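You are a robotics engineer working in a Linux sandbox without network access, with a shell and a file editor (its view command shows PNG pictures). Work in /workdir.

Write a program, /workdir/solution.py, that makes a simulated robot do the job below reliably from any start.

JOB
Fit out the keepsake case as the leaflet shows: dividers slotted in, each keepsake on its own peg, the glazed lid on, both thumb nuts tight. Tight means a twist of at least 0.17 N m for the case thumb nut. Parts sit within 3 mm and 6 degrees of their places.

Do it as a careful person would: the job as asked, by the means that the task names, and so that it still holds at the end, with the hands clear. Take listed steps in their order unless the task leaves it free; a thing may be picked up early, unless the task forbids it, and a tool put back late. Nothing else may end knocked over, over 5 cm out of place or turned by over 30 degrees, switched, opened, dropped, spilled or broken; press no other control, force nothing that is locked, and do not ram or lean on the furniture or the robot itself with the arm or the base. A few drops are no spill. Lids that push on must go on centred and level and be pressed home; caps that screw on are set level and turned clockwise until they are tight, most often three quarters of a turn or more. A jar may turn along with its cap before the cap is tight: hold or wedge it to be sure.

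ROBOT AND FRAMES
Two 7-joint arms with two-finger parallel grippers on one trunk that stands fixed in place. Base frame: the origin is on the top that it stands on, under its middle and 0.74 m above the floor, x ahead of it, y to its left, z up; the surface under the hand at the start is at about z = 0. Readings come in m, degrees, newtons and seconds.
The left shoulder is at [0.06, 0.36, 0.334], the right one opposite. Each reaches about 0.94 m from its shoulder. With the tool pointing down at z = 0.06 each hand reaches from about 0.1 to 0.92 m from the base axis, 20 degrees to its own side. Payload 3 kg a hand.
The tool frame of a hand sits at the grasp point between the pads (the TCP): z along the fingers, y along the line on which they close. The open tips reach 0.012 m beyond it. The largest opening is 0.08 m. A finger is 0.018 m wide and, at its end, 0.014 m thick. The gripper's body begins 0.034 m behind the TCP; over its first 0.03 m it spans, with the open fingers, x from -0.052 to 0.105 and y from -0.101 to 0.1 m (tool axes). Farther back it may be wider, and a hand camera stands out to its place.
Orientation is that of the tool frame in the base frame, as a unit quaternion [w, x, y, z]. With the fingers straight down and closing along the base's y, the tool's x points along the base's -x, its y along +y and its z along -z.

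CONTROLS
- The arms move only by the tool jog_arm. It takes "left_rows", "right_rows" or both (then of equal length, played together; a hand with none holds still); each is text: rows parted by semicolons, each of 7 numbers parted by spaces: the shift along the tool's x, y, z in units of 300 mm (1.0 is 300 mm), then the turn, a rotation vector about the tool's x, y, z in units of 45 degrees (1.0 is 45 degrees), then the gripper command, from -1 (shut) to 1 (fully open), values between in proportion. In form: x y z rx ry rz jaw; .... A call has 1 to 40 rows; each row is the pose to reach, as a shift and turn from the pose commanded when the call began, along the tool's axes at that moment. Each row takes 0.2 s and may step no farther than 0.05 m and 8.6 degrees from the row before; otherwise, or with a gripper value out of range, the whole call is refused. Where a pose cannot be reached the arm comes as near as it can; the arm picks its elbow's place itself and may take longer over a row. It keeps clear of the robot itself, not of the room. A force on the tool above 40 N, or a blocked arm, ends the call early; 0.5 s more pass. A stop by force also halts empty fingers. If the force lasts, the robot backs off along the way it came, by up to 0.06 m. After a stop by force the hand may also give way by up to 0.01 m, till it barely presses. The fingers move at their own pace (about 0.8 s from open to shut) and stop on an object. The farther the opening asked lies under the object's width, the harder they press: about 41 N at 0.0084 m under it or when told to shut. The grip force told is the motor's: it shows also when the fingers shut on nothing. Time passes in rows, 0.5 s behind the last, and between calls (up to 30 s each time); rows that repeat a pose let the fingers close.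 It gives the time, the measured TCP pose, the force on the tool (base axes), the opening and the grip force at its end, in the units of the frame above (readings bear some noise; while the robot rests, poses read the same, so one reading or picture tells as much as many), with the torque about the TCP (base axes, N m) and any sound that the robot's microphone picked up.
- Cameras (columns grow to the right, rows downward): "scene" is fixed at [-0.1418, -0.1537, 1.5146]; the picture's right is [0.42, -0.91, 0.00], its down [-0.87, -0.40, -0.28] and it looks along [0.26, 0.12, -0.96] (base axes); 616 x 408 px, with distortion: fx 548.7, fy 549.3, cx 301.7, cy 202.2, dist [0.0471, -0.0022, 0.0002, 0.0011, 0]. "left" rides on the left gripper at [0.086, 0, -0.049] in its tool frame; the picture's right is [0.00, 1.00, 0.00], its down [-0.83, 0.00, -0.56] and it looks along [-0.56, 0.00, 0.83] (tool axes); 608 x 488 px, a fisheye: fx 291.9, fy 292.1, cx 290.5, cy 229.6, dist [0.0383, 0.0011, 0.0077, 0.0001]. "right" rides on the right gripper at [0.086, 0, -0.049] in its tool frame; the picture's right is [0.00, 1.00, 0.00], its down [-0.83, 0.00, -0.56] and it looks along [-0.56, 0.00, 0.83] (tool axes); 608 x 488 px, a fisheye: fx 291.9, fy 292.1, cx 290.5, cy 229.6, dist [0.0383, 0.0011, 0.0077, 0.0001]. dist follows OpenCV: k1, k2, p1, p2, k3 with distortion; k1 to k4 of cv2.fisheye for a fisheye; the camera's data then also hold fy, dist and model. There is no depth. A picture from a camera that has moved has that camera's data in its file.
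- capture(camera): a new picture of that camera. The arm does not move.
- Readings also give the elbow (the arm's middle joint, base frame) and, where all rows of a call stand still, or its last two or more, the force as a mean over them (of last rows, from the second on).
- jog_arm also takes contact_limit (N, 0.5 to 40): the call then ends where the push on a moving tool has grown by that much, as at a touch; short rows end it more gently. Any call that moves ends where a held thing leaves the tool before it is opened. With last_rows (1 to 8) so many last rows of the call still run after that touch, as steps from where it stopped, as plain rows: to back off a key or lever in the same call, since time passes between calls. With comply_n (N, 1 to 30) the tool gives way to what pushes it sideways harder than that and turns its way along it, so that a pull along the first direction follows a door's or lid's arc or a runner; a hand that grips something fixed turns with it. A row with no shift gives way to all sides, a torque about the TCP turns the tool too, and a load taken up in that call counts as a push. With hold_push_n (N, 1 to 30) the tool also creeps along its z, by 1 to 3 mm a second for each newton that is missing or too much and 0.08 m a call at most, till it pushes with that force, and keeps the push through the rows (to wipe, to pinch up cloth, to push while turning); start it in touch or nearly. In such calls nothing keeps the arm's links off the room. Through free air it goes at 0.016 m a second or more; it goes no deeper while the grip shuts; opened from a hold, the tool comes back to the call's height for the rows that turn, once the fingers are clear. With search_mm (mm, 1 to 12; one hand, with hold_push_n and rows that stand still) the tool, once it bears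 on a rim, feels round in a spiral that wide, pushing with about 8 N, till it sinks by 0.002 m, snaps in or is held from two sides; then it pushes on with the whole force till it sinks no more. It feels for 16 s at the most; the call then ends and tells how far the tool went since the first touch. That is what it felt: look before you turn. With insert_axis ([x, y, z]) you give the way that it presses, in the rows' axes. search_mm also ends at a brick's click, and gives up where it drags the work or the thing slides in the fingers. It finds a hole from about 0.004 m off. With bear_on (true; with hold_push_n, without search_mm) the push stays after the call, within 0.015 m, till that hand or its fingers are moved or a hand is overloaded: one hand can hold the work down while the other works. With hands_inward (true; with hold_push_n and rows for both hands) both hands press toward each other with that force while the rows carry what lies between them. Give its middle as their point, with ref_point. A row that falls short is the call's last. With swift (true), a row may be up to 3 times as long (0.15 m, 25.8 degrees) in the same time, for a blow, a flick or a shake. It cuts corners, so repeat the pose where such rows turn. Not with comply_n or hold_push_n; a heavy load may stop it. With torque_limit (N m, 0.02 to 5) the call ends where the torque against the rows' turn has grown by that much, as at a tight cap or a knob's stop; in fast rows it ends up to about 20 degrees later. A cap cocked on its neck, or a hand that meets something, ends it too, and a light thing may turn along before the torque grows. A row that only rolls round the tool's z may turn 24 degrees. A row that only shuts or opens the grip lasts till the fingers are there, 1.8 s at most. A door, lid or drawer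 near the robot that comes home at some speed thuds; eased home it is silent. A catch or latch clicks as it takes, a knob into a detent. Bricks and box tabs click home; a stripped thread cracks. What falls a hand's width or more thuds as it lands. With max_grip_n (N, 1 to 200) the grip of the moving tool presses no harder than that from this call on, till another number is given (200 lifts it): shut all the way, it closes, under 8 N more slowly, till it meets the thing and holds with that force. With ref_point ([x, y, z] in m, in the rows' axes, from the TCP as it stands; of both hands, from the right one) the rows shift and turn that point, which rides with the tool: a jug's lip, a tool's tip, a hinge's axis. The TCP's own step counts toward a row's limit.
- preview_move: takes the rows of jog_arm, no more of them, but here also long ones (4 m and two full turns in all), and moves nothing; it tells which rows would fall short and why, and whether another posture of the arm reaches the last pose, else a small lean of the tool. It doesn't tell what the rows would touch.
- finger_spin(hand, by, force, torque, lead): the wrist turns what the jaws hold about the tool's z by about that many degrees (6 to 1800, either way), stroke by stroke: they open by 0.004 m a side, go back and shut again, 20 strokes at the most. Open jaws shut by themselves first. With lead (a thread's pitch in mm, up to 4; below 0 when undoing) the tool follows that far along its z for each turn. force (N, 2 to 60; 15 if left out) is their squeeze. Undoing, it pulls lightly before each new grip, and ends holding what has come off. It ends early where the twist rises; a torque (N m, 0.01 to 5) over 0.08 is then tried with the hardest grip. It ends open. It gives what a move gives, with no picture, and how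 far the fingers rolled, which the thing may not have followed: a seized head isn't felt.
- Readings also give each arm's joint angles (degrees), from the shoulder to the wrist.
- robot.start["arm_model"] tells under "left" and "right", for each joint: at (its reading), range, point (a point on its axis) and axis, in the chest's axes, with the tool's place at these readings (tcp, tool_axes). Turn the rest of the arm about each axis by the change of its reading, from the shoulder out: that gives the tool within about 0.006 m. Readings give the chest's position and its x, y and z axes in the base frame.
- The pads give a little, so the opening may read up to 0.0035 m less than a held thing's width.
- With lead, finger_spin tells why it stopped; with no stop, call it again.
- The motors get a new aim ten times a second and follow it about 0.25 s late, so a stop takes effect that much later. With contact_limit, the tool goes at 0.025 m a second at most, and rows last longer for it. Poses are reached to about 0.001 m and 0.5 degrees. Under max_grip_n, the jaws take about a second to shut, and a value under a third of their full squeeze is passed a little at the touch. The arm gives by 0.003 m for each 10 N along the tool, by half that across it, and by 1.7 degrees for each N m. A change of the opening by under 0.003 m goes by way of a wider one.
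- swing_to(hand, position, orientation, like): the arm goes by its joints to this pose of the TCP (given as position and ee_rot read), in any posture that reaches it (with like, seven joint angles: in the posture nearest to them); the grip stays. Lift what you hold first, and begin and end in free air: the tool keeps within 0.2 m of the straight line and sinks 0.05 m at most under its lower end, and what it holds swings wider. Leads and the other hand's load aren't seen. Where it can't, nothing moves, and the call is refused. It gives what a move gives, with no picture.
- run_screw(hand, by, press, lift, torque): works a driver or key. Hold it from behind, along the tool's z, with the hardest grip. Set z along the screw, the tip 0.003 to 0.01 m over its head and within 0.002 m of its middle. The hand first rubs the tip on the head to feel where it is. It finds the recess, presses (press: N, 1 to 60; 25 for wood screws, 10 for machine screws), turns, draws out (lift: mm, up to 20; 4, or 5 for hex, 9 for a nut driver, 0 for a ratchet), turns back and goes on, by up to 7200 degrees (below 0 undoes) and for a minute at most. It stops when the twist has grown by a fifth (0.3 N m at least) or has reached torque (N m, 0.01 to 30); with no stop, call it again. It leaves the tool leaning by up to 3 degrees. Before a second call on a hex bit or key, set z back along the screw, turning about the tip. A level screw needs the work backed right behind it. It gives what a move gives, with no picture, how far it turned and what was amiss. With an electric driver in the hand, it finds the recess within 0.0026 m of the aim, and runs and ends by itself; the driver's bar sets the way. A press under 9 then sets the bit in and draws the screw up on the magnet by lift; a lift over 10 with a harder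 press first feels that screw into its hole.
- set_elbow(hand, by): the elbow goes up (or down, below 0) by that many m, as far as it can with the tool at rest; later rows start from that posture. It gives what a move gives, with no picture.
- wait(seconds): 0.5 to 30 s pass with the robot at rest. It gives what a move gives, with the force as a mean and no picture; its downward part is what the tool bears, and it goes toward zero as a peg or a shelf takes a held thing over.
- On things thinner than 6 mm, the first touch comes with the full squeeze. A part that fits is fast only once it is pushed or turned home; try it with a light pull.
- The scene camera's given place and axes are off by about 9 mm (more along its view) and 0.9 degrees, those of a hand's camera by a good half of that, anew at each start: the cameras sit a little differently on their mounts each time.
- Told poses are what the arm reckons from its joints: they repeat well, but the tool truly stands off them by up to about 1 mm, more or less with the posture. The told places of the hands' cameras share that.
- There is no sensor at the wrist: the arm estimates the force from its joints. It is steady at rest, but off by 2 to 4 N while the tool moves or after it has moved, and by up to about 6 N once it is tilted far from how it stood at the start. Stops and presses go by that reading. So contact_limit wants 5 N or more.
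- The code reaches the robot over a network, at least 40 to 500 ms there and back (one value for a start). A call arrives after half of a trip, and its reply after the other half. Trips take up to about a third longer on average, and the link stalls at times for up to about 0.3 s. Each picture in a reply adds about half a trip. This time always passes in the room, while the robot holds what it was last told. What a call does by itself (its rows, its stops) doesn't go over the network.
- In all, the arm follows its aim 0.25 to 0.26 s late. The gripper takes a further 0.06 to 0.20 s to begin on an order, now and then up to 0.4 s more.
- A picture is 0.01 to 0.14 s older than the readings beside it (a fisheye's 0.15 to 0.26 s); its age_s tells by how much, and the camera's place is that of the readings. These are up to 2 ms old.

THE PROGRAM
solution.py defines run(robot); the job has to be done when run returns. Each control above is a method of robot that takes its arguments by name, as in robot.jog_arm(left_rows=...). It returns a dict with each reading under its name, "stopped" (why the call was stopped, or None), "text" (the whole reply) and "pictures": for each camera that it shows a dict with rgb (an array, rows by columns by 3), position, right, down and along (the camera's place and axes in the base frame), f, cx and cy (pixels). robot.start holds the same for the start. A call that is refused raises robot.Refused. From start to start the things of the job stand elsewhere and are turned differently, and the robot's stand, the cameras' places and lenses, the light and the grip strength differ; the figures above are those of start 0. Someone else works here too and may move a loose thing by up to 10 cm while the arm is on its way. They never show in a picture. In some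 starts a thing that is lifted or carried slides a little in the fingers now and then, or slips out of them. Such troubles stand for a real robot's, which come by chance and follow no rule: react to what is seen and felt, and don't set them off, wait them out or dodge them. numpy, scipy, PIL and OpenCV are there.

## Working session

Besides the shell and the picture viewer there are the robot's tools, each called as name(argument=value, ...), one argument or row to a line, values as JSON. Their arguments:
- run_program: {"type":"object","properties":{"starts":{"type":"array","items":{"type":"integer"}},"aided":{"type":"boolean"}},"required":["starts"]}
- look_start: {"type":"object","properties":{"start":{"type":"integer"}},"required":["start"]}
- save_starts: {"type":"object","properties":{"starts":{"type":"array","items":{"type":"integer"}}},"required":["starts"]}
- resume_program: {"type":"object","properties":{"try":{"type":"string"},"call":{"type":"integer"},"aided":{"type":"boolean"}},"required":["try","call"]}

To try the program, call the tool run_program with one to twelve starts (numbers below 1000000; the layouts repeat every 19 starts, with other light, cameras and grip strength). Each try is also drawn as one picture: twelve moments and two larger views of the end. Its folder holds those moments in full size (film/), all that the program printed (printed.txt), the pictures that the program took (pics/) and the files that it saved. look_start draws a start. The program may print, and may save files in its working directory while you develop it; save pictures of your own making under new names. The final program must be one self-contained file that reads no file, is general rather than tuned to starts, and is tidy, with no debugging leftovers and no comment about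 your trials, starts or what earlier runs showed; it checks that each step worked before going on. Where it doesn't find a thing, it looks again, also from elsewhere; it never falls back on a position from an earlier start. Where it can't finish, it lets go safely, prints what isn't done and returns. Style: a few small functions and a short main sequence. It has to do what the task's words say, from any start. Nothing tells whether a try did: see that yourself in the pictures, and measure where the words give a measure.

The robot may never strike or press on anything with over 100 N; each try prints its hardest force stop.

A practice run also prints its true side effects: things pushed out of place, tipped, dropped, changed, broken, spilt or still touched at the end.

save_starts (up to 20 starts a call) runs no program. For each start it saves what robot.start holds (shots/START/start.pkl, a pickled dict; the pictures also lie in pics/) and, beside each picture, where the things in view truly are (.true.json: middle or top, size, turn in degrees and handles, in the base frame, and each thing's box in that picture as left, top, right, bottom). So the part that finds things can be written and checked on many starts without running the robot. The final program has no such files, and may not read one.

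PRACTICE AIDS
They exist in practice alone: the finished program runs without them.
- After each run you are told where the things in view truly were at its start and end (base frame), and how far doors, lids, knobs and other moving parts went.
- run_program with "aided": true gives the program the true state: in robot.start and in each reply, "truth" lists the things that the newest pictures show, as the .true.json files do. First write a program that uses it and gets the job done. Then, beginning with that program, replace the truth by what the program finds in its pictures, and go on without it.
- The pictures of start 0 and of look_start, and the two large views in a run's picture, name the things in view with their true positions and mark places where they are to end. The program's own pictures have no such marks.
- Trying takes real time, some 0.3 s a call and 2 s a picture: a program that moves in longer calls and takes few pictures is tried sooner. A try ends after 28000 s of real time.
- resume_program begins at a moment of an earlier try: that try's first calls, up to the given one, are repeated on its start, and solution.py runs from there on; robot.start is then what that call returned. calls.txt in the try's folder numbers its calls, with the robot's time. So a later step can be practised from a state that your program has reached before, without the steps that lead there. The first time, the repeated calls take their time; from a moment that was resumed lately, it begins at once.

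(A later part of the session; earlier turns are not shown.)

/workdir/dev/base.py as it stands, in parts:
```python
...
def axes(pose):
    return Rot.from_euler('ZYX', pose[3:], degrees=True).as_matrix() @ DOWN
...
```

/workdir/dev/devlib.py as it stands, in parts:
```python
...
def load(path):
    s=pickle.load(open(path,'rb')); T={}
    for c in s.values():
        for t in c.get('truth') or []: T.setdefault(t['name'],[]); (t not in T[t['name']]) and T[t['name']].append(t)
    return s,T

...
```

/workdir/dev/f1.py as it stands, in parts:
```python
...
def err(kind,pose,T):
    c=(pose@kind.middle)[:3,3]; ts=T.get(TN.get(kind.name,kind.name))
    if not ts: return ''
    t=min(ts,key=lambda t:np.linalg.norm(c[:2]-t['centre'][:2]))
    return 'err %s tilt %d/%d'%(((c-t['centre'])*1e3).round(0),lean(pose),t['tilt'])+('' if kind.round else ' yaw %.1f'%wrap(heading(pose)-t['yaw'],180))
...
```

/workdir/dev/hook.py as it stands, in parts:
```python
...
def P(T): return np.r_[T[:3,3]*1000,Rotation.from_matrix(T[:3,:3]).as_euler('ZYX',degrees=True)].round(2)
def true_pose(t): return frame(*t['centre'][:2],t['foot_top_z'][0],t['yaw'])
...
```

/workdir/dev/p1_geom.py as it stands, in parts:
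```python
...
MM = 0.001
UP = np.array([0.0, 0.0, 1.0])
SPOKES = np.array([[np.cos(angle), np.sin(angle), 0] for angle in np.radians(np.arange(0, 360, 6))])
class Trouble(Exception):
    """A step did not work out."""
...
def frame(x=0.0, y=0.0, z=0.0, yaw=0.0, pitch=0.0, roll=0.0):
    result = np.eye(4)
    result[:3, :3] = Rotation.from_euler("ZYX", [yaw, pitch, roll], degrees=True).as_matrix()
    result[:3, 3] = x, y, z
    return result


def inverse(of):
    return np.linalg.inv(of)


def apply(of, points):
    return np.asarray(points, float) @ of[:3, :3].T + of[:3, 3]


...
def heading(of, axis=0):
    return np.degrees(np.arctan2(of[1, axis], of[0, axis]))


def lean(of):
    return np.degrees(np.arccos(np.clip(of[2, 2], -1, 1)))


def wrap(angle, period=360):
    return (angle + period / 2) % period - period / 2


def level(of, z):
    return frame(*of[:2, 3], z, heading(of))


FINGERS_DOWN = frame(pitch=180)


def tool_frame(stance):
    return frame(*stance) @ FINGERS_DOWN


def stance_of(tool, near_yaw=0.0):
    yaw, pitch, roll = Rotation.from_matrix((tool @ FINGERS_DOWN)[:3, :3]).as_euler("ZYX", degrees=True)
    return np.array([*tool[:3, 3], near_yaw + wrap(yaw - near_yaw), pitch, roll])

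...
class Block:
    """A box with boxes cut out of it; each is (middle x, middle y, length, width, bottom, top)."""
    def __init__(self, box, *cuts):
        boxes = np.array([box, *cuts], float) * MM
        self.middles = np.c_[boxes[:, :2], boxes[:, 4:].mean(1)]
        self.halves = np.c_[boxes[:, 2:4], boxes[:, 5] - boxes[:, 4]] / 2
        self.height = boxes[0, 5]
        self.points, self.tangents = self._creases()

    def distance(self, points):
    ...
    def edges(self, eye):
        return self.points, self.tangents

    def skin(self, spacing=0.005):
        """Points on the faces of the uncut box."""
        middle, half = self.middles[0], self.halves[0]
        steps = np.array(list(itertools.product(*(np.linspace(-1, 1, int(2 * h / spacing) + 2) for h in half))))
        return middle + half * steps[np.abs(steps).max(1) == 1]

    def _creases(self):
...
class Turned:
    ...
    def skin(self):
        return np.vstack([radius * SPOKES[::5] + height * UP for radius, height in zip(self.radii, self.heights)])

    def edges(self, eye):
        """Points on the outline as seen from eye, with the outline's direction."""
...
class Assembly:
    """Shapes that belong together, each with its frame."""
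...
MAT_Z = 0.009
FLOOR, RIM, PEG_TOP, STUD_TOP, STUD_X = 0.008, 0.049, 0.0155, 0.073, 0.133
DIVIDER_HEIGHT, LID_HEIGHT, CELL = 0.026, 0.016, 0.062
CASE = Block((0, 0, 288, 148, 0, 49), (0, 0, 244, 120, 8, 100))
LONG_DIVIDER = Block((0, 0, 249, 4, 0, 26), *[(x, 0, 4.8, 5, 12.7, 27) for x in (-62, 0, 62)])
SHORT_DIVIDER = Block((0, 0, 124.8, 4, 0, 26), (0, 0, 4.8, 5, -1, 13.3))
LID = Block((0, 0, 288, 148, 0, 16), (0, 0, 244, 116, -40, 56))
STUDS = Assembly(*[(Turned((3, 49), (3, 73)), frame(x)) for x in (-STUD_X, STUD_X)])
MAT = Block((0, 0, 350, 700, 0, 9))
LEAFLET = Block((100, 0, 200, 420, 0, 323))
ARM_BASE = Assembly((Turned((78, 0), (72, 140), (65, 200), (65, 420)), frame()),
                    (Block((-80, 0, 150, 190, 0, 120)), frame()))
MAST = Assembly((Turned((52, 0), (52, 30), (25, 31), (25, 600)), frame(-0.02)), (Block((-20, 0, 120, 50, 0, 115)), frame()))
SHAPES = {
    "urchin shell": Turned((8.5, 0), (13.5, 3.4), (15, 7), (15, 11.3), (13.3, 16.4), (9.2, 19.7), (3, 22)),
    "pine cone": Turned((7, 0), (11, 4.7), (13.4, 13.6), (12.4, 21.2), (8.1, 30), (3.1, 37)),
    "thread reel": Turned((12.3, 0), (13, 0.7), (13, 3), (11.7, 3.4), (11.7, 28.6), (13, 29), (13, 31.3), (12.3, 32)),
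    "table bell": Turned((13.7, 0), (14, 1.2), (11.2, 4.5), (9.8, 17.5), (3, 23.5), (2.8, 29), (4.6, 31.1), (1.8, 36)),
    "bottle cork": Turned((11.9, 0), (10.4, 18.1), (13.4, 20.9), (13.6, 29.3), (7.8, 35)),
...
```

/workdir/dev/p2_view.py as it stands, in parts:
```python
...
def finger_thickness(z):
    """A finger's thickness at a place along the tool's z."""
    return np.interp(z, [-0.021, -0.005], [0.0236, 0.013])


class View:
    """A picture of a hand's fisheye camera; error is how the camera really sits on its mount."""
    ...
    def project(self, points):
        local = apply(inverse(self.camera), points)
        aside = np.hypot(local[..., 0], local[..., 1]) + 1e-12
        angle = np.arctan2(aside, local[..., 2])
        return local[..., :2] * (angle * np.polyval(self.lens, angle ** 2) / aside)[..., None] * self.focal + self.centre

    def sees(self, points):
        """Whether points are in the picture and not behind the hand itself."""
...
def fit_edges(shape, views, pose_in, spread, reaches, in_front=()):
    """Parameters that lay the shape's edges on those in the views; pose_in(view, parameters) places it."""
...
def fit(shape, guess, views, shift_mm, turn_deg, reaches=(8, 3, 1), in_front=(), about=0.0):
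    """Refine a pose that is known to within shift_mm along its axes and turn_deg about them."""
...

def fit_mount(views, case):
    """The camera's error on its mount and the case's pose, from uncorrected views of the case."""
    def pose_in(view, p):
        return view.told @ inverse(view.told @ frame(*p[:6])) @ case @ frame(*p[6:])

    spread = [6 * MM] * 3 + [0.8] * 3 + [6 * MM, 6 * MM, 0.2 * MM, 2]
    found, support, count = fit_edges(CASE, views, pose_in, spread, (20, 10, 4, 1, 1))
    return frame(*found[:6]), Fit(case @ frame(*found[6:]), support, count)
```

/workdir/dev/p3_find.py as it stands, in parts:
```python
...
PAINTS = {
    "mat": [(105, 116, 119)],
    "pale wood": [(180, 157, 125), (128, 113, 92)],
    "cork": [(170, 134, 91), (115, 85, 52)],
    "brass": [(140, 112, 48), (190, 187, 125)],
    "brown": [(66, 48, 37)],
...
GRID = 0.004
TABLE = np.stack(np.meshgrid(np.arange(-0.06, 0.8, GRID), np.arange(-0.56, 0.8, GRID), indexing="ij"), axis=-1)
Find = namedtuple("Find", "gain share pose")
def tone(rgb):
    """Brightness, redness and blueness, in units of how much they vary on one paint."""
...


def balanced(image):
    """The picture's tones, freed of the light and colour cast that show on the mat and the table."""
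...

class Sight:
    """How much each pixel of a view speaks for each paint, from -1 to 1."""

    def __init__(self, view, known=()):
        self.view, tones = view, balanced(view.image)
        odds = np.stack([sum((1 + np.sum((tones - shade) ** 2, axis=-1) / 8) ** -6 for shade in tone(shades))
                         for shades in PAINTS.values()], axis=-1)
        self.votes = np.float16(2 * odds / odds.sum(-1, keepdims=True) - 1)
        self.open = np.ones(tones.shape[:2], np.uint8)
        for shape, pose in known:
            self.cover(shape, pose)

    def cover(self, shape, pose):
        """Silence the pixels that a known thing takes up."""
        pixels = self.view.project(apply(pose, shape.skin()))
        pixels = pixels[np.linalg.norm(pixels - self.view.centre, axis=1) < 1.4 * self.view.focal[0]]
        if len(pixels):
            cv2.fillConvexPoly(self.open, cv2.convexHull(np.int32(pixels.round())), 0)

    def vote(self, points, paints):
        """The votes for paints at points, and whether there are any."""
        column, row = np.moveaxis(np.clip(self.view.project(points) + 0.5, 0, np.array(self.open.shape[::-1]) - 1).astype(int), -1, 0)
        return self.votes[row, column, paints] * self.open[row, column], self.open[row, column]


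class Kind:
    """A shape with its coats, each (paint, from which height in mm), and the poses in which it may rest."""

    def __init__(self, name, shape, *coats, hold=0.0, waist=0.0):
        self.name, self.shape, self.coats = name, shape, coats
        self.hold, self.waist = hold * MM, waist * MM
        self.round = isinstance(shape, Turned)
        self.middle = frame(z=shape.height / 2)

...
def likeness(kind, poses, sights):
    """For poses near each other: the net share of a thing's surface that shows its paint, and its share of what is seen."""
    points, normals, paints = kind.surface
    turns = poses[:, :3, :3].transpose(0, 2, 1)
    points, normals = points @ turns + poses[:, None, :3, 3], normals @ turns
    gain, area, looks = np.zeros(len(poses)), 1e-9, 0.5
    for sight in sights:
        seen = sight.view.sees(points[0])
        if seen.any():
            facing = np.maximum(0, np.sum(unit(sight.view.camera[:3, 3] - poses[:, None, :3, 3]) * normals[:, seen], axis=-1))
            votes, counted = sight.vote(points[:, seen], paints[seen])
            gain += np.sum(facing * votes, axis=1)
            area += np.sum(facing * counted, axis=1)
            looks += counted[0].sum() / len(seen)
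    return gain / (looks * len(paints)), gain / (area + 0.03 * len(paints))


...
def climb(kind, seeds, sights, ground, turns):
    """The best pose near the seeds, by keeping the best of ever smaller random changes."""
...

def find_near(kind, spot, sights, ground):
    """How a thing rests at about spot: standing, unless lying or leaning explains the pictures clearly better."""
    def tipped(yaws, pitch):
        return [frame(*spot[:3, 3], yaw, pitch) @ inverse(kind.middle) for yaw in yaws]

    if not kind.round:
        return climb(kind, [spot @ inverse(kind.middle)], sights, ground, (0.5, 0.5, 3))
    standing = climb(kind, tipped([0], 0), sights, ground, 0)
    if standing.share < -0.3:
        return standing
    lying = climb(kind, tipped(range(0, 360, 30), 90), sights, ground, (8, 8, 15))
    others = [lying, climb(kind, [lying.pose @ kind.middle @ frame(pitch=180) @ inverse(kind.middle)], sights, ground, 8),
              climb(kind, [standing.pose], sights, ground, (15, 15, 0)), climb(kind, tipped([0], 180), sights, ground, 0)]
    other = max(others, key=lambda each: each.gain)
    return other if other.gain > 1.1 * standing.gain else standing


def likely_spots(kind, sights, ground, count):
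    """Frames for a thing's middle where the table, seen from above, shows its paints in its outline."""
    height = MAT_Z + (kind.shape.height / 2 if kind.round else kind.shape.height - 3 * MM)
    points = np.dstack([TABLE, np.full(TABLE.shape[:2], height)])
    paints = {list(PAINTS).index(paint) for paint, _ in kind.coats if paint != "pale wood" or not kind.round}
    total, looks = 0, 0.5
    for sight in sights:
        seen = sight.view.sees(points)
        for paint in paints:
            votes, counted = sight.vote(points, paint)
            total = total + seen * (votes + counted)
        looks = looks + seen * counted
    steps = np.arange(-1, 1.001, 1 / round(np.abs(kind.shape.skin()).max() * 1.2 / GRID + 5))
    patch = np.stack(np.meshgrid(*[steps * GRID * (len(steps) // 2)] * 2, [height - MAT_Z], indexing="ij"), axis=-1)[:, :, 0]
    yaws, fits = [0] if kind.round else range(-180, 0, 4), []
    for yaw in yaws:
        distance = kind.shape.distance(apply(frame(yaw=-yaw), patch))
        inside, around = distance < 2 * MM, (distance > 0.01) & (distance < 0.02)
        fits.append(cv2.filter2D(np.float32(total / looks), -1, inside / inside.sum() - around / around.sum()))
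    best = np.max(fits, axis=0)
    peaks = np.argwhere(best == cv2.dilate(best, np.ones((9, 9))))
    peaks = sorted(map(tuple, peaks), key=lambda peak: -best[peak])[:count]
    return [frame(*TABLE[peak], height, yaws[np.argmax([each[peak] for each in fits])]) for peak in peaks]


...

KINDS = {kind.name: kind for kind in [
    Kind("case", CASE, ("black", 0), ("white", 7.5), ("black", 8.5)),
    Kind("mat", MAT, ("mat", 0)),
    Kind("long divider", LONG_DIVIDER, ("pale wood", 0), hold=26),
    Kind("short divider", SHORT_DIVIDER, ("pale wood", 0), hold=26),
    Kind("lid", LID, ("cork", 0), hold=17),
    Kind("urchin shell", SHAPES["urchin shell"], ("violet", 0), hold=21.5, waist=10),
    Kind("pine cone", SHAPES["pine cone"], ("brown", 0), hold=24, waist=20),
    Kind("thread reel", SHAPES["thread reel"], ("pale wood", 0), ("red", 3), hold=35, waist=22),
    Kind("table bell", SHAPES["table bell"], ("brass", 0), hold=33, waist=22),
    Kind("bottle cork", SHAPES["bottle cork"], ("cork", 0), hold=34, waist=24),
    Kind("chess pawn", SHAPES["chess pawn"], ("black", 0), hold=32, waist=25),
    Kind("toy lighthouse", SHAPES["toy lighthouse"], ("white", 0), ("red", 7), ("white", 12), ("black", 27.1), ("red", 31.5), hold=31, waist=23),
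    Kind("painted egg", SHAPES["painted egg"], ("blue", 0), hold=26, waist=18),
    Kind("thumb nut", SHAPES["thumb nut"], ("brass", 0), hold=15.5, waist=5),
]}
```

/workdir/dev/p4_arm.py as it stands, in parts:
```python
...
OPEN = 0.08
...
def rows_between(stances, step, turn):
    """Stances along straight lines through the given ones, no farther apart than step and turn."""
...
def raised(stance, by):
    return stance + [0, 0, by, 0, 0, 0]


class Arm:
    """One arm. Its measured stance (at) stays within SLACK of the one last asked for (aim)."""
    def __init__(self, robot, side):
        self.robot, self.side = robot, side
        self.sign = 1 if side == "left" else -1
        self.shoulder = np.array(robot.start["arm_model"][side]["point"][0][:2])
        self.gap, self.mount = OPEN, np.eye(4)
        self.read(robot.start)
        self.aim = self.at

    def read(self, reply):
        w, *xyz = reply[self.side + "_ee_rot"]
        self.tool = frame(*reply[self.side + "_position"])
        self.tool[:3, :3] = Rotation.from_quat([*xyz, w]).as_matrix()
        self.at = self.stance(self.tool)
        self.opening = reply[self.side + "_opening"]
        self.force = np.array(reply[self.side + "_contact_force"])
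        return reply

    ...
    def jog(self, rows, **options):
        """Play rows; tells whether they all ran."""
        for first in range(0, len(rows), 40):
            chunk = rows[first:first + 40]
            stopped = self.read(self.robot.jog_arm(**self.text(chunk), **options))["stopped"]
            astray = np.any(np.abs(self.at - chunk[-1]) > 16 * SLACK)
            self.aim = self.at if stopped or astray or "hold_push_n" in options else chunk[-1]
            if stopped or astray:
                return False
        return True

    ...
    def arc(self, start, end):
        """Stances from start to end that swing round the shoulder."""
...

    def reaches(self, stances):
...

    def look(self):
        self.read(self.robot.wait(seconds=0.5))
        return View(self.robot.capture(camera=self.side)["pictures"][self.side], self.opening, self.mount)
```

View /tmp/a.png

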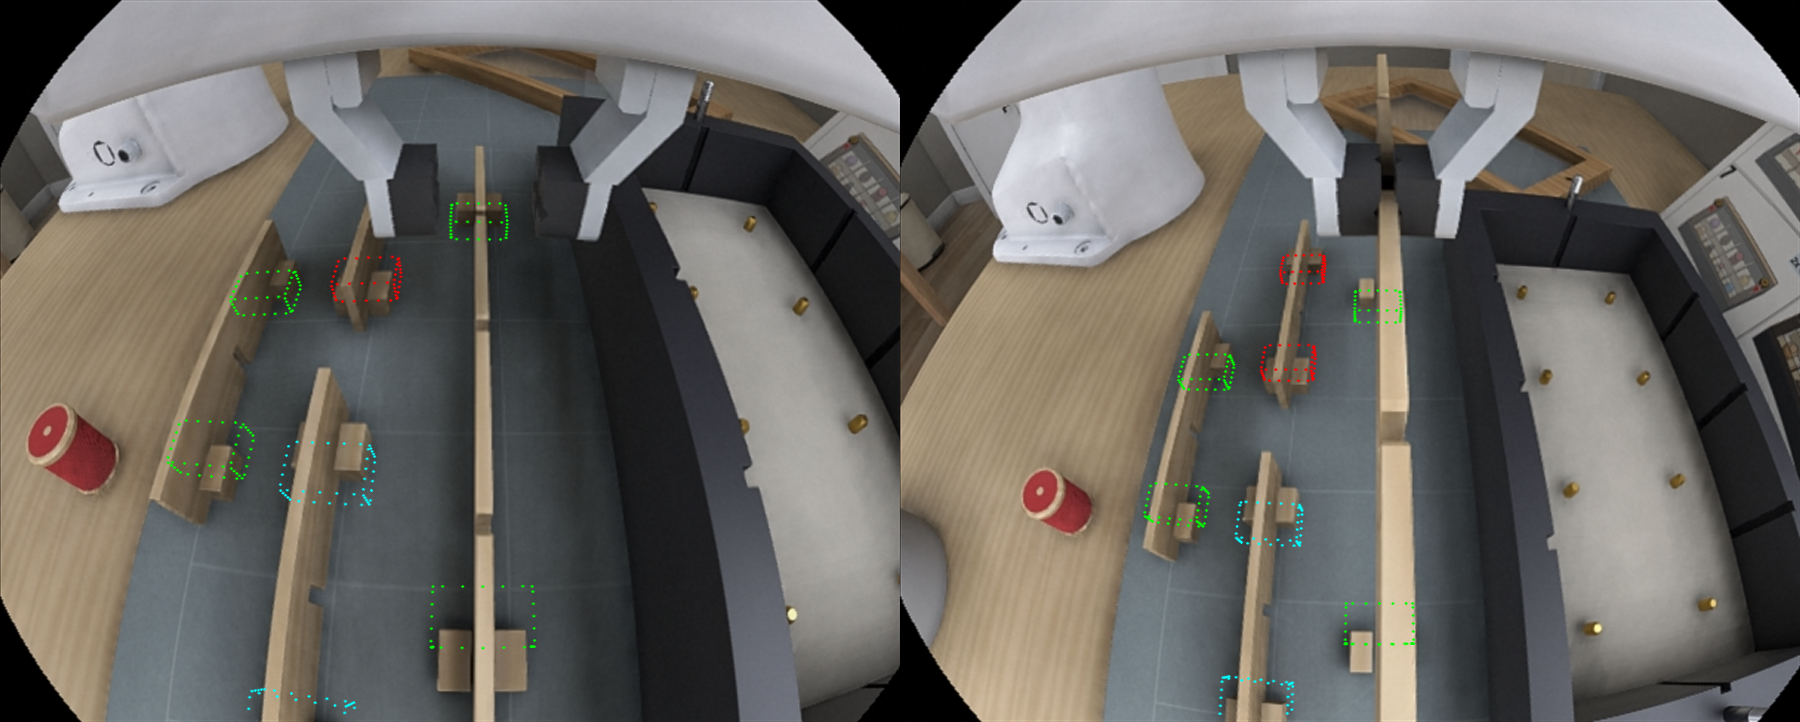

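```bash
cd /workdir/dev; python - <<'EOF'
s=open('p1_geom.py').read()
s=s.replace('''def level(of, z):
    return frame(*of[:2, 3], z, heading(of))
''','''def level(of, z):
    return frame(*of[:2, 3], z, heading(of))


def unspun(of):
    """The frame turned about its z until its y lies level."""
    return frame(*of[:3, 3], heading(of, 2), lean(of))


def apart(one, other):
    """The distance between two frames and the angle between their z axes."""
    between = inverse(one) @ other
    return np.array([np.linalg.norm(between[:3, 3]), lean(between)])
''')
s=s.replace('''MAT = Block(''','''HOLDER = Block((0, 0, 18, 22, 0, 11))
MAT = Block(''')
# cache skins
s=s.replace('''        self.points, self.tangents = self._creases()
''','''        self.points, self.tangents = self._creases()
''')
open('p1_geom.py','w').write(s)

s=open('p2_view.py').read()
a=s.index('def fit_mount')
s=s[:a]+'''def fit_mount(views, case):
    """The camera's error on its mount and the case's pose, from uncorrected views of the case."""
    def pose_in(view, p):
        return view.told @ inverse(view.told @ frame(*p[:6])) @ guess @ frame(*p[6:])

    chance = np.random.default_rng(0)
    spread = [6 * MM, 6 * MM, 9 * MM, 0.8, 0.8, 0.8, 6 * MM, 6 * MM, 0.2 * MM, 2]
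    for _ in range(16):
        guess = case @ frame(*chance.normal(size=4) * [7 * MM, 7 * MM, 0, 1])
        found, support, _ = fit_edges(CASE, views, pose_in, spread, (20, 10, 4, 1, 1))
        if support > 0.75:
            return frame(*found[:6]), guess @ frame(*found[6:])
    raise Trouble("the pictures of the case do not agree")
'''
open('p2_view.py','w').write(s)

s=open('p3_find.py').read()
s=s.replace("np.arange(-0.06, 0.8, GRID), np.arange(-0.56, 0.8, GRID)","np.arange(-0.04, 0.76, GRID), np.arange(-0.5, 0.74, GRID)")
a=s.index('class Sight:'); b=s.index('    def cover(')
s=s[:a]+'''class Sight:
    """How much each pixel of a view speaks for each paint rather than for bare ground, from -1 to 1."""

    def __init__(self, view, known, mat=None):
        self.view, tones = view, balanced(view.image)
        odds = np.stack([sum((1 + np.sum((tones - shade) ** 2, axis=-1) / 8) ** -6 for shade in tone(shades))
                         for shades in PAINTS.values()], axis=-1)
        odds /= odds.sum(-1, keepdims=True)
        self.votes = np.float16(odds - odds[..., :2].sum(-1, keepdims=True))
        self.votes[..., :2] += odds[..., :2]
        self.open = np.ones(tones.shape[:2], np.uint8)
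        if mat is not None:
            outline = apply(mat, SPOKES / np.abs(SPOKES).max(1, keepdims=True) * (MAT.halves[0] - 5 * MM) + MAT_Z * UP)
            on_mat = cv2.fillPoly(0 * self.open, [np.int32(view.project(outline))], 1)
            self.votes[..., 1] *= on_mat
        for shape, pose in known:
            self.cover(shape, pose)

'''+s[b:]
s=s.replace("gain, area, looks = np.zeros(len(poses)), 1e-9, 0.5","gain, area, looks = np.zeros(len(poses)), 0, 1")
a=s.index('def likely_spots'); b=s.index('KINDS = ')
s=s[:a]+'''def likely_spots(kind, sights):
    """Frames for a thing's middle where the table, seen from above, shows its paints in its outline; best first."""
    height = kind.shape.height / 2 if kind.round else kind.shape.height - 3 * MM
    points = np.dstack([TABLE, np.full(TABLE.shape[:2], MAT_Z + height)])
    paints = {list(PAINTS).index(paint) for paint, _ in kind.coats if paint != "pale wood" or not kind.round}
    total, looks = 0, 1
    for sight in sights:
        seen = sight.view.sees(points)
        votes, counted = zip(*(sight.vote(points, paint) for paint in paints))
        total, looks = total + seen * np.max(votes, axis=0), looks + seen * counted[0]
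    half = int(np.linalg.norm(kind.shape.skin(), axis=1).max() / GRID) + 6
    patch = np.dstack([*np.mgrid[-half:half + 1, -half:half + 1] * GRID, np.full((2 * half + 1,) * 2, height)])
    yaws, fits = [0] if kind.round else range(-180, 0, 3), []
    for yaw in yaws:
        distance = kind.shape.distance(apply(frame(yaw=-yaw), patch))
        inside, around = distance < 3 * MM, (distance > 0.012) & (distance < 0.022)
        fits.append(cv2.filter2D(np.float32(total / looks), -1, inside / inside.sum() - around / around.sum()))
    best = np.max(fits, axis=0)
    for peak in sorted(zip(*np.nonzero(best == cv2.dilate(best, np.ones((9, 9))))), key=lambda peak: -best[peak]):
        yield frame(*TABLE[peak], MAT_Z + kind.shape.height / 2, yaws[np.argmax([each[peak] for each in fits])])


def sharpen(kind, pose, views, in_front):
    """A resting thing's pose, fitted to its edges."""
    if not kind.round:
        return fit(kind.shape, pose, views, (4, 3, 1), (1, 1, 1.5), in_front=in_front)
    if lean(pose) < 1:
        return fit(kind.shape, frame(*pose[:3, 3]), views, (2.5, 2.5, 0.7), (0.1, 0.1, 0.01), in_front=in_front)
    return fit(kind.shape, unspun(pose), views, 2, (4, 4, 0.01), in_front=in_front, about=kind.shape.height / 2)


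'''+s[b:]
s=s.replace('''    def __init__(self, name, shape, *coats, hold=0.0, waist=0.0):
        self.name, self.shape, self.coats = name, shape, coats
        self.hold, self.waist = hold * MM, waist * MM
''','''    def __init__(self, name, shape, *coats, hold=0.0, waist=0.0, handles=(), gap=None, force=20, entry=7.5):
        self.name, self.shape, self.coats = name, shape, coats
        self.hold, self.waist, self.entry = hold * MM, waist * MM, entry * MM
        self.handles, self.force = np.array(handles) * MM, force
        self.gap = gap * MM if gap else 2 * shape.radius + 0.014
''')
a=s.index('KINDS = ')
s=s[:a]+'''KINDS = {kind.name: kind for kind in [
    Kind("case", CASE, ("black", 0), ("white", 7.5), ("black", 8.5), gap=80),
    Kind("mat", MAT, ("mat", 0), gap=80),
    Kind("long divider", LONG_DIVIDER, ("pale wood", 0), hold=26, handles=[(0, 0), (-31, 0), (31, 0)], gap=24, force=200, entry=41),
    Kind("short divider", SHORT_DIVIDER, ("pale wood", 0), hold=26, handles=[(-20, 0), (20, 0)], gap=24, force=200, entry=41),
    Kind("lid", LID, ("cork", 0), hold=17.5, handles=[(0, -66), (0, 66)], gap=36, force=200, entry=24),
    Kind("urchin shell", SHAPES["urchin shell"], ("violet", 0), hold=22, waist=10),
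    Kind("pine cone", SHAPES["pine cone"], ("brown", 0), hold=25, waist=20),
    Kind("thread reel", SHAPES["thread reel"], ("pale wood", 0), ("red", 3), hold=33, waist=24),
    Kind("table bell", SHAPES["table bell"], ("brass", 0), hold=33, waist=24),
    Kind("bottle cork", SHAPES["bottle cork"], ("cork", 0), hold=33, waist=24),
    Kind("chess pawn", SHAPES["chess pawn"], ("black", 0), hold=32, waist=25),
    Kind("toy lighthouse", SHAPES["toy lighthouse"], ("white", 0), ("red", 7), ("white", 12), ("black", 27.1), ("red", 31.5), hold=31, waist=23),
    Kind("painted egg", SHAPES["painted egg"], ("blue", 0), hold=26, waist=18),
    Kind("thumb nut", SHAPES["thumb nut"], ("brass", 0), hold=15.5, waist=5, force=40, entry=8),
]}
'''
open('p3_find.py','w').write(s)

s=open('p4_arm.py').read()
s=s.replace('''        self.gap, self.mount = OPEN, np.eye(4)''','''        self.gap, self.mount = OPEN, None''')
s=s.replace('''            self.aim = self.at if stopped or astray or "hold_push_n" in options else chunk[-1]
''','''            self.aim = self.at if stopped or astray else chunk[-1]
            if "left the tool" in str(stopped):
                raise Trouble("it slipped out of the fingers")
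''')
s=s.replace('''    def look(self):
        self.read(self.robot.wait(seconds=0.5))
        return View(self.robot.capture(camera=self.side)["pictures"][self.side], self.opening, self.mount)''','''    def lower(self, stance, step, limit):
        """Feel down to stance; tells how much higher the hand stays."""
        self.jog(rows_between([self.aim, raised(stance, -2 * MM)], step, 8), contact_limit=limit)
        return self.at[2] - stance[2]

    def look(self):
        self.read(self.robot.wait(seconds=0.5))
        picture = self.robot.capture(camera=self.side)["pictures"][self.side]
        return View(picture, self.opening, np.eye(4) if self.mount is None else self.mount)''')
s=s.replace('''        self.force = np.array(reply[self.side + "_contact_force"])
''','')
open('p4_arm.py','w').write(s)
EOF
cat > p5_bench.py <<'EOF'


# ---------------------------------------------------------------- the bench and the room on it

HAND_BODY = np.vstack([Block(box).skin(spacing * MM) for *box, spacing in [
    (0, 0, 26, 202, -35, -34, 5), (0, 0, 48, 202, -105, -45, 12), (19, 0, 142, 36, -40, -39, 6),
    (26, 0, 158, 36, -100, -55, 12), (0, 0, 110, 110, -260, -105, 25)]])
Move = namedtuple("Move", "cost arm stances plan")


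def hand_points(gap):
    fingers = [(x, side * (gap / 2 + out * finger_thickness(z)), z) for z in np.linspace(-0.033, 0.012, 16)
               for x in (-0.009, 0, 0.009) for side in (-1, 1) for out in (0, 0.5, 1)]
    return np.vstack([fingers, HAND_BODY])


class Thing:
    """A loose thing with its seat in the case; its pose is None while nobody knows where it is."""

    def __init__(self, name, seat=None):
        self.name, self.kind, self.shape, self.seat = name, KINDS[name], KINDS[name].shape, seat
        self.pose, self.seated = None, False


class Bench:
    """Both arms and all that stands on the table. One arm works at a time; the other is parked."""

    def __init__(self, robot, parts):
        self.robot, self.parts = robot, parts
        self.arms = [Arm(robot, "left"), Arm(robot, "right")]
        self.arm = self.arms[0]
        self.case, self.mat = Thing("case"), None
        self.fixtures = [(MAST, frame()), *[(ARM_BASE, frame(*arm.shoulder)) for arm in self.arms]]
        self.load, self.in_hand = None, None

    def place_case(self, pose):
        self.case.pose = level(pose, MAT_Z)
        for part in self.parts:
            if part.seated:
                part.pose = self.case.pose @ part.seat

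    def outfit(self):
        """The case with the dividers and the lid that it has so far."""
        return Assembly((CASE, frame()), *[(part.shape, part.seat) for part in self.parts if part.seated and not part.kind.round])

    def obstacles(self, without=None):
        things = [thing for thing in (self.case, *self.parts) if thing.pose is not None]
        studs = [] if self.case.pose is None else [(STUDS, self.case.pose)]
        return self.fixtures + studs + [(thing.shape, thing.pose) for thing in things if thing not in (without, self.load)]

    def in_front(self, of):
        """What may hide a part of a thing."""
        return self.obstacles(of) + [(MAT, self.mat @ frame(z=-MM))]

    def ground(self, points):
        """The height of the mat or the table under points."""
        if self.mat is None:
            return MAT_Z
        return MAT_Z * np.all(np.abs(apply(inverse(self.mat), points)[..., :2]) < MAT.halves[0, :2], axis=-1)

    def clearance(self, points, without=None):
        return np.min([shape.distance(apply(inverse(pose), points)) for shape, pose in self.obstacles(without)], axis=0)

    def room(self, points, without=None):
        """How far points stay from all that stands about; below zero if they touch it or the ground."""
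        if np.any(points[:, 2] < self.ground(points) + 0.4 * MM):
            return -1.0
        return self.clearance(points, without).min()

    def cramp(self, tools, gap, without=None):
        """A cost for how tight it gets for the hand at these tool frames."""
        points = hand_points(gap)
        room = self.room(np.vstack([apply(tool, points) for tool in tools]), without)
        return 4 * np.exp(-room / 0.006) if room > MM else np.inf

    def route(self, arm, stance):
        """The lowest roomy way for the hand and its load to go up, over, and down to stance."""
        points = hand_points(arm.gap)[::2]
        if self.load:
            points = np.vstack([points, apply(self.in_hand, self.load.shape.skin()[::3])])
        ways = []
        for height, turn_first in itertools.product((0.12, 0.16, 0.22, 0.29, 0.36), (None, True, False)):
            start, end = (raised(at, max(0, height - at[2])) for at in (arm.aim, stance))
            bend = start if turn_first is None else np.r_[start[:3], end[3:]] if turn_first else np.r_[end[:3], start[3:]]
            way = arm.arc(start, bend) + arm.arc(bend, end)
            passed = np.vstack([apply(tool_frame(row), points) for row in rows_between(way, 0.05, 15)])
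            ways.append((self.room(passed), way + [stance]))
            if ways[-1][0] > 0.012:
                break
        return max(ways, key=lambda way: way[0])[1]

    def travel(self, stance):
        self.arm.move(*self.route(self.arm, stance))

    def park(self):
        self.travel(np.array([0.40, 0.55 * self.arm.sign, 0.38, 0, 0, 0]))

    def use(self, arm):
        if arm is not self.arm:
            self.park()
            self.arm = arm

    def choose(self, options, arms=None, gap=None):
        """Of options (cost, tool frames to pass, plan), go to the start of the best one that an arm can do.

        arms gives each arm that may be used a cost; without it, the working arm goes on.
        """
        moves = []
        for (cost, tools, plan), (arm, extra) in itertools.product(options, (arms or {self.arm: 0}).items()):
            stances = [arm.stance(tool) for tool in tools]
            strain = max(arm.strain(stance) for stance in stances)
            moves.append(Move(cost + extra + strain + 0.7 * (arm is not self.arm), arm, stances, plan))
        for move in sorted((move for move in moves if move.cost < 50), key=lambda move: move.cost)[:30]:
            self.use(move.arm)
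            move.arm.gap = gap or move.arm.gap
            route = self.route(move.arm, move.stances[0])
            if move.arm.reaches(route + move.stances):
                move.arm.move(*route)
                return move
        raise Trouble("no hand finds room to get there")
EOF
cat > p6_survey.py <<'EOF'


# ---------------------------------------------------------------- looking round

LOOKOUTS = [
    {"left": [(0.48, 0.45, 0.30, 0, 30), (0.45, 0.15, 0.30, 0, 25), (0.30, 0.0, 0.30, -10, 35)],
     "right": [(0.52, -0.15, 0.30, 0, 25), (0.30, -0.08, 0.30, 10, 35), (0.30, 0.12, 0.30, 10, 35)]},
    {"left": [(0.40, 0.55, 0.24, 30, 25), (0.62, 0.48, 0.24, 0, 15), (0.42, 0.22, 0.22, -30, 25), (0.20, 0.08, 0.22, -80, 15)],
     "right": [(0.64, -0.28, 0.22, 0, 15), (0.40, -0.30, 0.22, 0, 25), (0.42, 0.0, 0.22, 30, 25), (0.20, -0.08, 0.22, 80, 15)]},
]


def look_from(bench, stances):
    views = []
    for stance in stances:
        try:
            bench.choose([(0, [tool_frame(stance)], None)], gap=OPEN)
            views.append(bench.arm.look())
        except Trouble as trouble:
            print("No look from there:", trouble)
    return views


def search(bench, thing, sights):
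    """Look for a thing all over the table; sets its pose, to None if it is not to be seen."""
    kind, views, found = thing.kind, [sight.view for sight in sights], []
    thing.pose = None
    free = (spot for spot in likely_spots(kind, sights) if not kind.round or bench.room(apply(spot, [[0, 0, 0]])) > 4 * MM)
    for spot in itertools.islice(free, 4):
        rough = find_near(kind, spot, sights, bench.ground)
        if rough.share > 0.15:
            sharp = sharpen(kind, rough.pose, views, bench.obstacles())
            found.append((rough.gain * sharp.support ** 2, sharp.support, sharp.pose))
    if found:
        _, support, pose = max(found, key=lambda each: each[0])
        thing.pose = pose if support > 0.4 else None


def calibrate(bench, views):
    """Learn how the working arm's camera sits on its mount, from pictures of the case."""
    arm = bench.arm
    case = bench.case.pose
    if case is None:
        sights = [Sight(view, bench.fixtures) for view in views]
        rough = [find_near(KINDS["case"], spot, sights, bench.ground) for spot in itertools.islice(likely_spots(KINDS["case"], sights), 3)]
        case = level(max(rough, key=lambda each: each.gain).pose, MAT_Z)
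    (x, y), side = case[:2, 3], -arm.sign
    stances = [(x + 0.04, y, 0.2, 0, 15), (x + 0.01, y, 0.12, 0, 10), (x, y + side * 0.045, 0.125, side * 90),
               (x, y - side * 0.045, 0.125, -side * 70)]
    arm.mount, case = fit_mount(look_from(bench, stances), case)
    bench.place_case(case @ frame(yaw=180 * (np.sin(np.radians(heading(case))) > 0)))
    for view in views:
        view.camera = view.told @ arm.mount


def find_mat(bench, views):
    """Find the mat, and with it the leaflet that stands behind it."""
    kind, sights = KINDS["mat"], [Sight(view, bench.obstacles()) for view in views]
    rough = find_near(kind, next(likely_spots(kind, sights)), sights, lambda points: 0)
    bench.mat = fit(MAT, level(rough.pose, 0), views, (8, 8, 0.1), (0.01, 0.01, 2), (12, 4, 1), bench.obstacles()).pose
    bench.fixtures.append((LEAFLET, frame(*bench.mat[:2, 3], 0, wrap(heading(bench.mat), 180)) @ frame(0.1855, 0, 0.005, 0, 30)))


def make_out(bench, views):
    """Find the case and all parts that are not yet in it."""
    if bench.mat is None:
        find_mat(bench, views)
    case = fit(bench.outfit(), bench.case.pose, views, (3, 3, 0.5), (0.1, 0.1, 1))
    if case.support < 0.5:
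        search(bench, bench.case, [Sight(view, bench.fixtures, bench.mat) for view in views])
        case = case._replace(pose=case.pose if bench.case.pose is None else bench.case.pose)
    bench.place_case(case.pose)
    loose = sorted((part for part in bench.parts if not part.seated), key=lambda part: part.kind.round)
    for part in loose:
        part.pose = None
    sights = [Sight(view, bench.obstacles(), bench.mat) for view in views]
    for part in loose:
        search(bench, part, sights)
        for sight in sights if part.pose is not None else ():
            sight.cover(part.shape, part.pose)


def survey(bench):
    """Look over the table with both hands, and again from elsewhere while something is missing."""
    views = []
    for lookouts in LOOKOUTS:
        for arm in sorted(bench.arms, key=lambda arm: arm is not bench.arm):
            bench.use(arm)
            seen = look_from(bench, lookouts[arm.side])
            if arm.mount is None:
                calibrate(bench, seen)
            views += seen
        make_out(bench, views)
        if all(part.pose is not None for part in bench.parts):
            return


def note_holders(bench):
    """The dividers stand in little blocks that stay behind."""
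    for part in bench.parts:
        if "divider" in part.name and part.pose is not None:
            bench.fixtures += [(HOLDER, part.pose @ frame(side * 0.72 * part.shape.halves[0, 0])) for side in (-1, 1)]
EOF
cat > f2.py <<'EOF'
from f1 import *
def parts():
    ps=[Thing('long divider',frame(z=FLOOR))]+[Thing('short divider',frame(x,0,FLOOR,90)) for x in (-CELL,CELL,0)]
    ps+=[Thing(n,frame((i%4-1.5)*CELL,(.5-i//4)*CELL,FLOOR)) for i,n in enumerate(list(SHAPES)[:8])]
    return ps+[Thing('lid',frame(z=RIM))]+[Thing('thumb nut',frame(s*STUD_X,0,RIM+LID_HEIGHT)) for s in (1,-1)]
class Fake:
    start=pickle.load(open('../shots/0/start.pkl','rb'))
def spy():
    g=sys.modules['devlib'].__dict__; o1,o2=g['find_near'],g['sharpen']; log=[]
    def fn(*a):
        r=o1(*a); log.append('[%.3f %.2f'%r[:2]); return r
    def sh(*a):
        r=o2(*a); log.append('s%.2f n%d'%r[1:]); return r
    g['find_near'],g['sharpen']=fn,sh; o3=g['search']
    def se(b,t,s):
        del log[:]; t0=time.time(); o3(b,t,s); print('%-15s'%t.name,'NONE' if t.pose is None else err(t.kind,t.pose,TT[0]),' '.join(log),'%.1fs'%(time.time()-t0))
    g['search']=se
TT=[None]
if __name__=='__main__':
  spy()
  for run in sys.argv[1:]:
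    s,T=load(f'../runs/{run}/shots.pkl'); views=[]; TT[0]=T; b=Bench(Fake,parts())
    for h in 'lr':
        m,c=fit_mount([View(s[h+'c%d'%i],.08,np.eye(4)) for i in range(4)],true_pose(T['keepsake case'][0])); b.place_case(c)
        views+=[View(s[h+'s%d'%i],.08,m) for i in range(3)]
    make_out(b,views); print('mat',P(b.mat))
EOF
OMP_NUM_THREADS=1 python f2.py 007_start1 007_start4
```

```text
long divider    err [-1. -0.  0.] tilt 0/0 yaw -0.0 [0.116 0.83 s0.92 n906 [0.105 0.68 s0.84 n907 [0.083 0.62 s0.71 n880 [0.080 0.56 s0.69 n865 3.0s
short divider   err [-1. -0. -0.] tilt 0/0 yaw 0.0 [0.149 0.87 s0.93 n601 [0.139 0.86 s0.93 n578 [0.173 0.90 s0.86 n596 [0.104 0.62 s0.74 n609 2.2s
short divider   err [-1. -0. -0.] tilt 1/0 yaw 0.2 [0.139 0.86 s0.93 n578 [0.173 0.90 s0.86 n596 [0.108 0.46 s0.58 n393 [0.101 0.41 s0.61 n393 1.9s
short divider   err [-1. -1.  0.] tilt 0/0 yaw 0.1 [0.139 0.86 s0.93 n578 [0.108 0.46 s0.58 n393 [0.101 0.41 s0.61 n393 [0.036 0.38 s0.85 n556 2.3s
lid             err [-1. -1.  0.] tilt 0/0 yaw 0.2 [0.098 0.39 s0.95 n739 [0.060 0.24 s0.95 n739 [0.097 0.39 s0.95 n739 [0.025 0.13 2.4s
urchin shell    err [-1. -0. -0.] tilt 0/0 [0.227 0.89 s0.74 n467 [-0.019 -0.10 [-0.018 -0.10 [-0.011 -0.06 4.6s
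pine cone       err [-1.  7.  1.] tilt 74/103 [0.151 0.68 s0.78 n792 [-0.004 -0.03 [-0.003 -0.02 [-0.020 -0.12 4.4s
thread reel     err [-0. -1.  1.] tilt 2/0 [0.126 0.62 s0.83 n614 [0.002 0.01 [-0.010 -0.05 [-0.008 -0.04 4.9s
table bell      err [-0. -1. -0.] tilt 0/0 [0.068 0.30 s0.57 n553 [0.074 0.33 s0.67 n552 [0.129 0.71 s0.98 n252 [-0.023 -0.12 5.3s
bottle cork     err [-1. -0. -1.] tilt 0/0 [0.118 0.54 s0.97 n523 [-0.020 -0.12 [-0.038 -0.20 [-0.033 -0.18 4.7s
chess pawn      err [ 2.  2. -5.] tilt 163/0 [0.078 0.35 s0.59 n444 [-0.064 -0.70 [0.006 0.03 [-0.038 -0.17 4.1s
toy lighthouse  err [-1. -0.  1.] tilt 0/0 [0.064 0.32 s0.83 n524 [-0.009 -0.05 [-0.064 -0.69 [-0.039 -0.20 4.2s
painted egg     err [ 0.  5. -2.] tilt 114/0 [0.111 0.47 s0.62 n735 [-0.038 -0.22 [-0.040 -0.23 [0.000 0.00 4.7s
thumb nut       err [-0. -0. -1.] tilt 0/0 [0.132 0.49 s0.91 n462 [0.131 0.49 s0.93 n417 [-0.137 -0.89 [-0.093 -0.48 3.5s
thumb nut       err [-1. -0. -1.] tilt 0/0 [0.132 0.49 s0.91 n462 [-0.137 -0.89 [-0.093 -0.48 [0.000 0.00 2.6s
mat [ 346.23  215.22   -0.14 -179.93    0.     -0.  ]
long divider    err [ 1. -1. -0.] tilt 1/0 yaw 0.2 [0.118 0.82 s0.90 n915 [0.111 0.68 s0.83 n922 [0.083 0.53 s0.68 n876 [0.068 0.49 s0.64 n891 3.6s
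short divider   err [ 0. -1. -0.] tilt 0/0 yaw 0.2 [0.148 0.87 s0.88 n595 [0.151 0.87 s0.92 n612 [0.176 0.89 s0.88 n537 [0.105 0.60 s0.75 n600 3.0s
short divider   err [-1. -1. -1.] tilt 1/0 yaw 0.0 [0.148 0.87 s0.88 n595 [0.151 0.87 s0.92 n612 [0.105 0.60 s0.75 n600 [0.093 0.53 s0.74 n600 2.9s
short divider   err [-0. -1. -0.] tilt 2/0 yaw 0.2 [0.148 0.87 s0.88 n595 [0.023 0.21 s0.93 n609 [0.083 0.32 s0.45 n530 [0.092 0.35 s0.61 n490 3.0s
lid             err [-0. -1.  1.] tilt 0/0 yaw 0.5 [0.142 0.54 s0.90 n915 [0.079 0.29 s0.74 n772 [0.137 0.52 s0.91 n915 [0.013 0.06 3.0s
urchin shell    err [-1.  0.  0.] tilt 0/0 [0.228 0.88 s0.75 n464 [-0.021 -0.11 [-0.005 -0.03 [-0.010 -0.06 4.7s
pine cone       err [-0.  4. -2.] tilt 54/0 [0.127 0.65 s0.72 n493 [0.012 0.06 [-0.020 -0.12 [-0.015 -0.10 4.0s
thread reel     err [-1.  0. -1.] tilt 12/0 [0.136 0.67 s0.85 n419 [-0.007 -0.04 [-0.001 -0.01 [-0.002 -0.01 4.5s
table bell      err [ 0. -0. -0.] tilt 0/0 [0.135 0.59 s0.85 n672 [0.105 0.49 s0.74 n394 [0.092 0.39 s0.56 n452 [-0.028 -0.13 5.3s
bottle cork     err [-0. -1. -0.] tilt 0/0 [0.117 0.55 s0.96 n509 [0.024 0.14 [0.024 0.12 [-0.036 -0.23 4.4s
chess pawn      err [-0. -1.  0.] tilt 104/99 [0.079 0.34 s0.85 n641 [0.092 0.61 s0.49 n112 [-0.007 -0.03 [0.022 0.10 4.4s
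toy lighthouse  err [-0. -0. -1.] tilt 95/92 [0.062 0.27 s0.84 n773 [-0.009 -0.05 [0.122 0.65 s0.29 n312 [0.119 0.64 s0.15 n298 5.1s
painted egg     err [ 0. -0.  0.] tilt 0/0 [0.096 0.49 s0.99 n656 [-0.013 -0.09 [-0.024 -0.15 [0.000 0.00 3.5s
thumb nut       err [ 1. -1. -1.] tilt 0/0 [0.166 0.66 s0.93 n260 [0.161 0.62 s0.93 n320 [-0.099 -0.54 [-0.096 -0.51 2.7s
thumb nut       err [-0. -1.  0.] tilt 0/0 [0.161 0.62 s0.93 n320 [0.000 0.00 [-0.099 -0.54 [-0.096 -0.51 2.4s
mat [ 340.15  117.35   -0.15 -179.8    -0.     -0.  ]
```

```bash
cd /workdir/dev; python - <<'EOF'
s=open('p3_find.py').read()
a=s.index('def find_near'); b=s.index('def likely_spots')
s=s[:a]+'''def rough_poses(kind, spot, sights, ground):
    """The ways in which a thing may rest with its middle at about spot; the first is upright."""
    def tipped(yaws, pitch):
        return [frame(*spot[:3, 3], yaw, pitch) @ inverse(kind.middle) for yaw in yaws]

    if not kind.round:
        return [climb(kind, [spot @ inverse(kind.middle)], sights, ground, (0.5, 0.5, 3))]
    found = [climb(kind, tipped([0], 0), sights, ground, 0)]
    if found[0].share > 0:
        spot = found[0].pose @ kind.middle
        found.append(climb(kind, tipped(range(0, 360, 20), 92), sights, ground, (3, 3, 12)))
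        found.append(climb(kind, tipped([heading(found[1].pose, 2) + 180], 92), sights, ground, (3, 3, 8)))
        found.append(climb(kind, tipped([0], 180), sights, ground, 0))
        if np.ptp(ground(spot[:3, 3] + 0.016 * SPOKES)) > 0:
            found.append(climb(kind, tipped(range(0, 360, 20), 25), sights, ground, (6, 6, 12)))
    return found


'''+s[b:]
a=s.index('KINDS = ')
s=s[:a]+'''def examine(kind, spot, sights, ground, in_front):
    """The pose near spot that paint and edges bear out best, with its merit; no pose if there is none."""
    best, rough = (0, None), rough_poses(kind, spot, sights, ground)
    for each in rough:
        if each.share > 0.15 and each.gain > 0.6 * max(other.gain for other in rough):
            sharp = sharpen(kind, each.pose, [sight.view for sight in sights], in_front)
            merit = np.sqrt(each.gain) * sharp.support ** 2 * (1.2 if each is rough[0] else 1)
            if merit > best[0] and sharp.support > 0.45:
                best = merit, sharp.pose
    return best


'''+s[a:]
open('p3_find.py','w').write(s)
s=open('p6_survey.py').read()
a=s.index('def search'); b=s.index('def calibrate')
s=s[:a]+'''def search(bench, thing, sights):
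    """Look for a thing all over the table; its pose becomes None if it is not to be seen."""
    kind, thing.pose = thing.kind, None
    free = (spot for spot in likely_spots(kind, sights) if not kind.round or bench.room(spot[None, :3, 3]) > 4 * MM)
    found = [examine(kind, spot, sights, bench.ground, bench.obstacles()) for spot in itertools.islice(free, 4)]
    thing.pose = max(found, key=lambda each: each[0])[1]


'''+s[b:]
s=s.replace('''rough = [find_near(KINDS["case"], spot, sights, bench.ground) for''','''rough = [rough_poses(KINDS["case"], spot, sights, bench.ground)[0] for''')
s=s.replace('''rough = find_near(kind, next(likely_spots(kind, sights)), sights, lambda points: 0)''','''rough, = rough_poses(kind, next(likely_spots(kind, sights)), sights, lambda points: 0)''')
open('p6_survey.py','w').write(s)
s=open('f2.py').read()
s=s.replace("g['find_near'],g['sharpen']","g['rough_poses'],g['sharpen']").replace("log.append('[%.3f %.2f'%r[:2])","log.append('['+','.join('%.0f'%(1e3*x.gain) for x in r)+']')").replace("log.append('s%.2f n%d'%r[1:])","log.append('%d:%.2f'%(lean(r.pose),r.support))")
open('f2.py','w').write(s)
EOF
OMP_NUM_THREADS=1 python f2.py 007_start1 007_start4 | grep -v -e divider -e lid
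```

```text
urchin shell    err [-1. -0. -0.] tilt 0/0 [227,174,160,177,222] 0:0.74 86:0.66 80:0.76 172:0.75 6:0.74 [-37] [-37] [-41] 2.6s
pine cone       err [-1.  0. -1.] tilt 102/103 [121,135,128,103] 0:0.80 102:0.99 95:0.74 172:0.87 [-5] [-5] [-23] 2.5s
thread reel     err [-0. -0.  0.] tilt 0/0 [108,74,57,72] 0:0.80 93:0.55 178:0.82 [-11] [-49] [-29] 2.2s
table bell      err [-0. -1. -0.] tilt 0/0 [68,46,38,-9] 0:0.57 98:0.45 [74,46,54,-3] 0:0.67 99:0.49 106:0.58 [129,105,90,42] 0:0.98 105:0.67 105:0.61 [-35] 4.3s
bottle cork     err [-1. -0. -1.] tilt 0/0 [118,81,77,114,132] 0:0.97 87:0.60 176:0.69 1:0.97 [-35] [-39] [-41] 2.3s
chess pawn      err [-1. -1. -0.] tilt 0/0 [62,27,-4,47] 0:0.94 178:0.67 [-59] [4,-6,-16,-18,7] [-39] 2.2s
toy lighthouse  err [-1. -0.  1.] tilt 0/0 [64,31,23,31] 0:0.83 [-23] [-60] [-40] 1.6s
painted egg     err [-1. -0.  0.] tilt 0/0 [96,102,95,103,114] 0:0.99 92:0.66 91:0.66 175:0.99 4:0.99 [-38] [-39] [0] 2.6s
thumb nut       err [-0. -0. -1.] tilt 0/0 [132,108,98,137] 0:0.91 101:0.55 82:0.58 178:0.92 [131,103,106,130] 0:0.93 94:0.58 74:0.72 176:0.92 [-137] [-93] 3.9s
thumb nut       err [-1. -0. -1.] tilt 0/0 [132,108,98,137] 0:0.91 101:0.55 82:0.58 178:0.92 [-137] [-93] [0] 2.1s
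mat [ 346.23  215.22   -0.14 -179.93    0.     -0.  ]
urchin shell    err [-1.  0.  0.] tilt 0/0 [228,184,165,178] 0:0.75 77:0.69 85:0.67 176:0.79 [-44] [-22] [-34] 2.3s
pine cone       err [ 0. -0. -1.] tilt 0/0 [106,107,104,99,128] 0:0.88 108:0.80 73:0.71 176:0.83 14:0.79 [11,8,12,4] [-28] [-22] 3.1s
thread reel     err [ 1. -0.  0.] tilt 0/0 [115,109,84,82] 0:0.82 81:0.72 77:0.60 168:0.84 [-65] [-50] [-20] 2.0s
table bell      err [ 0. -0. -0.] tilt 0/0 [135,96,80,33] 0:0.85 95:0.49 [105,79,41,35] 0:0.74 105:0.66 [92,64,42,-1] 0:0.56 103:0.62 [-34] 3.4s
bottle cork     err [-0. -1. -0.] tilt 0/0 [117,103,86,121] 0:0.96 73:0.73 82:0.56 170:0.76 [-5] [5,2,-17,5] [-65] 2.4s
chess pawn      err [-0. -1.  0.] tilt 100/99 [67,78,37,76] 0:0.53 100:0.82 177:0.60 [34,69,75,72] 86:0.42 91:0.43 177:0.54 [-27] [-2] 2.7s
toy lighthouse  NONE [-18] [-28] [86,116,84,107] 0:0.28 90:0.19 93:0.42 174:0.31 [81,117,79,105] 0:0.24 101:0.20 119:0.37 177:0.44 3.0s
painted egg     err [ 0. -0.  0.] tilt 0/0 [96,84,73,74] 0:0.99 88:0.58 81:0.65 173:1.00 [-19] [-28] [-67] 2.7s
thumb nut       err [ 1. -1. -1.] tilt 0/0 [166,144,144,160] 0:0.93 85:0.72 111:0.88 179:0.92 [161,122,125,154] 0:0.93 96:0.74 83:0.70 176:0.91 [-70] [-99] 3.5s
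thumb nut       err [-0. -1.  0.] tilt 0/0 [161,122,125,154] 0:0.93 96:0.74 83:0.70 176:0.91 [0,-0,-1,-0] [-70] [-99] 2.3s
mat [ 340.15  117.35   -0.15 -179.8    -0.     -0.  ]
```

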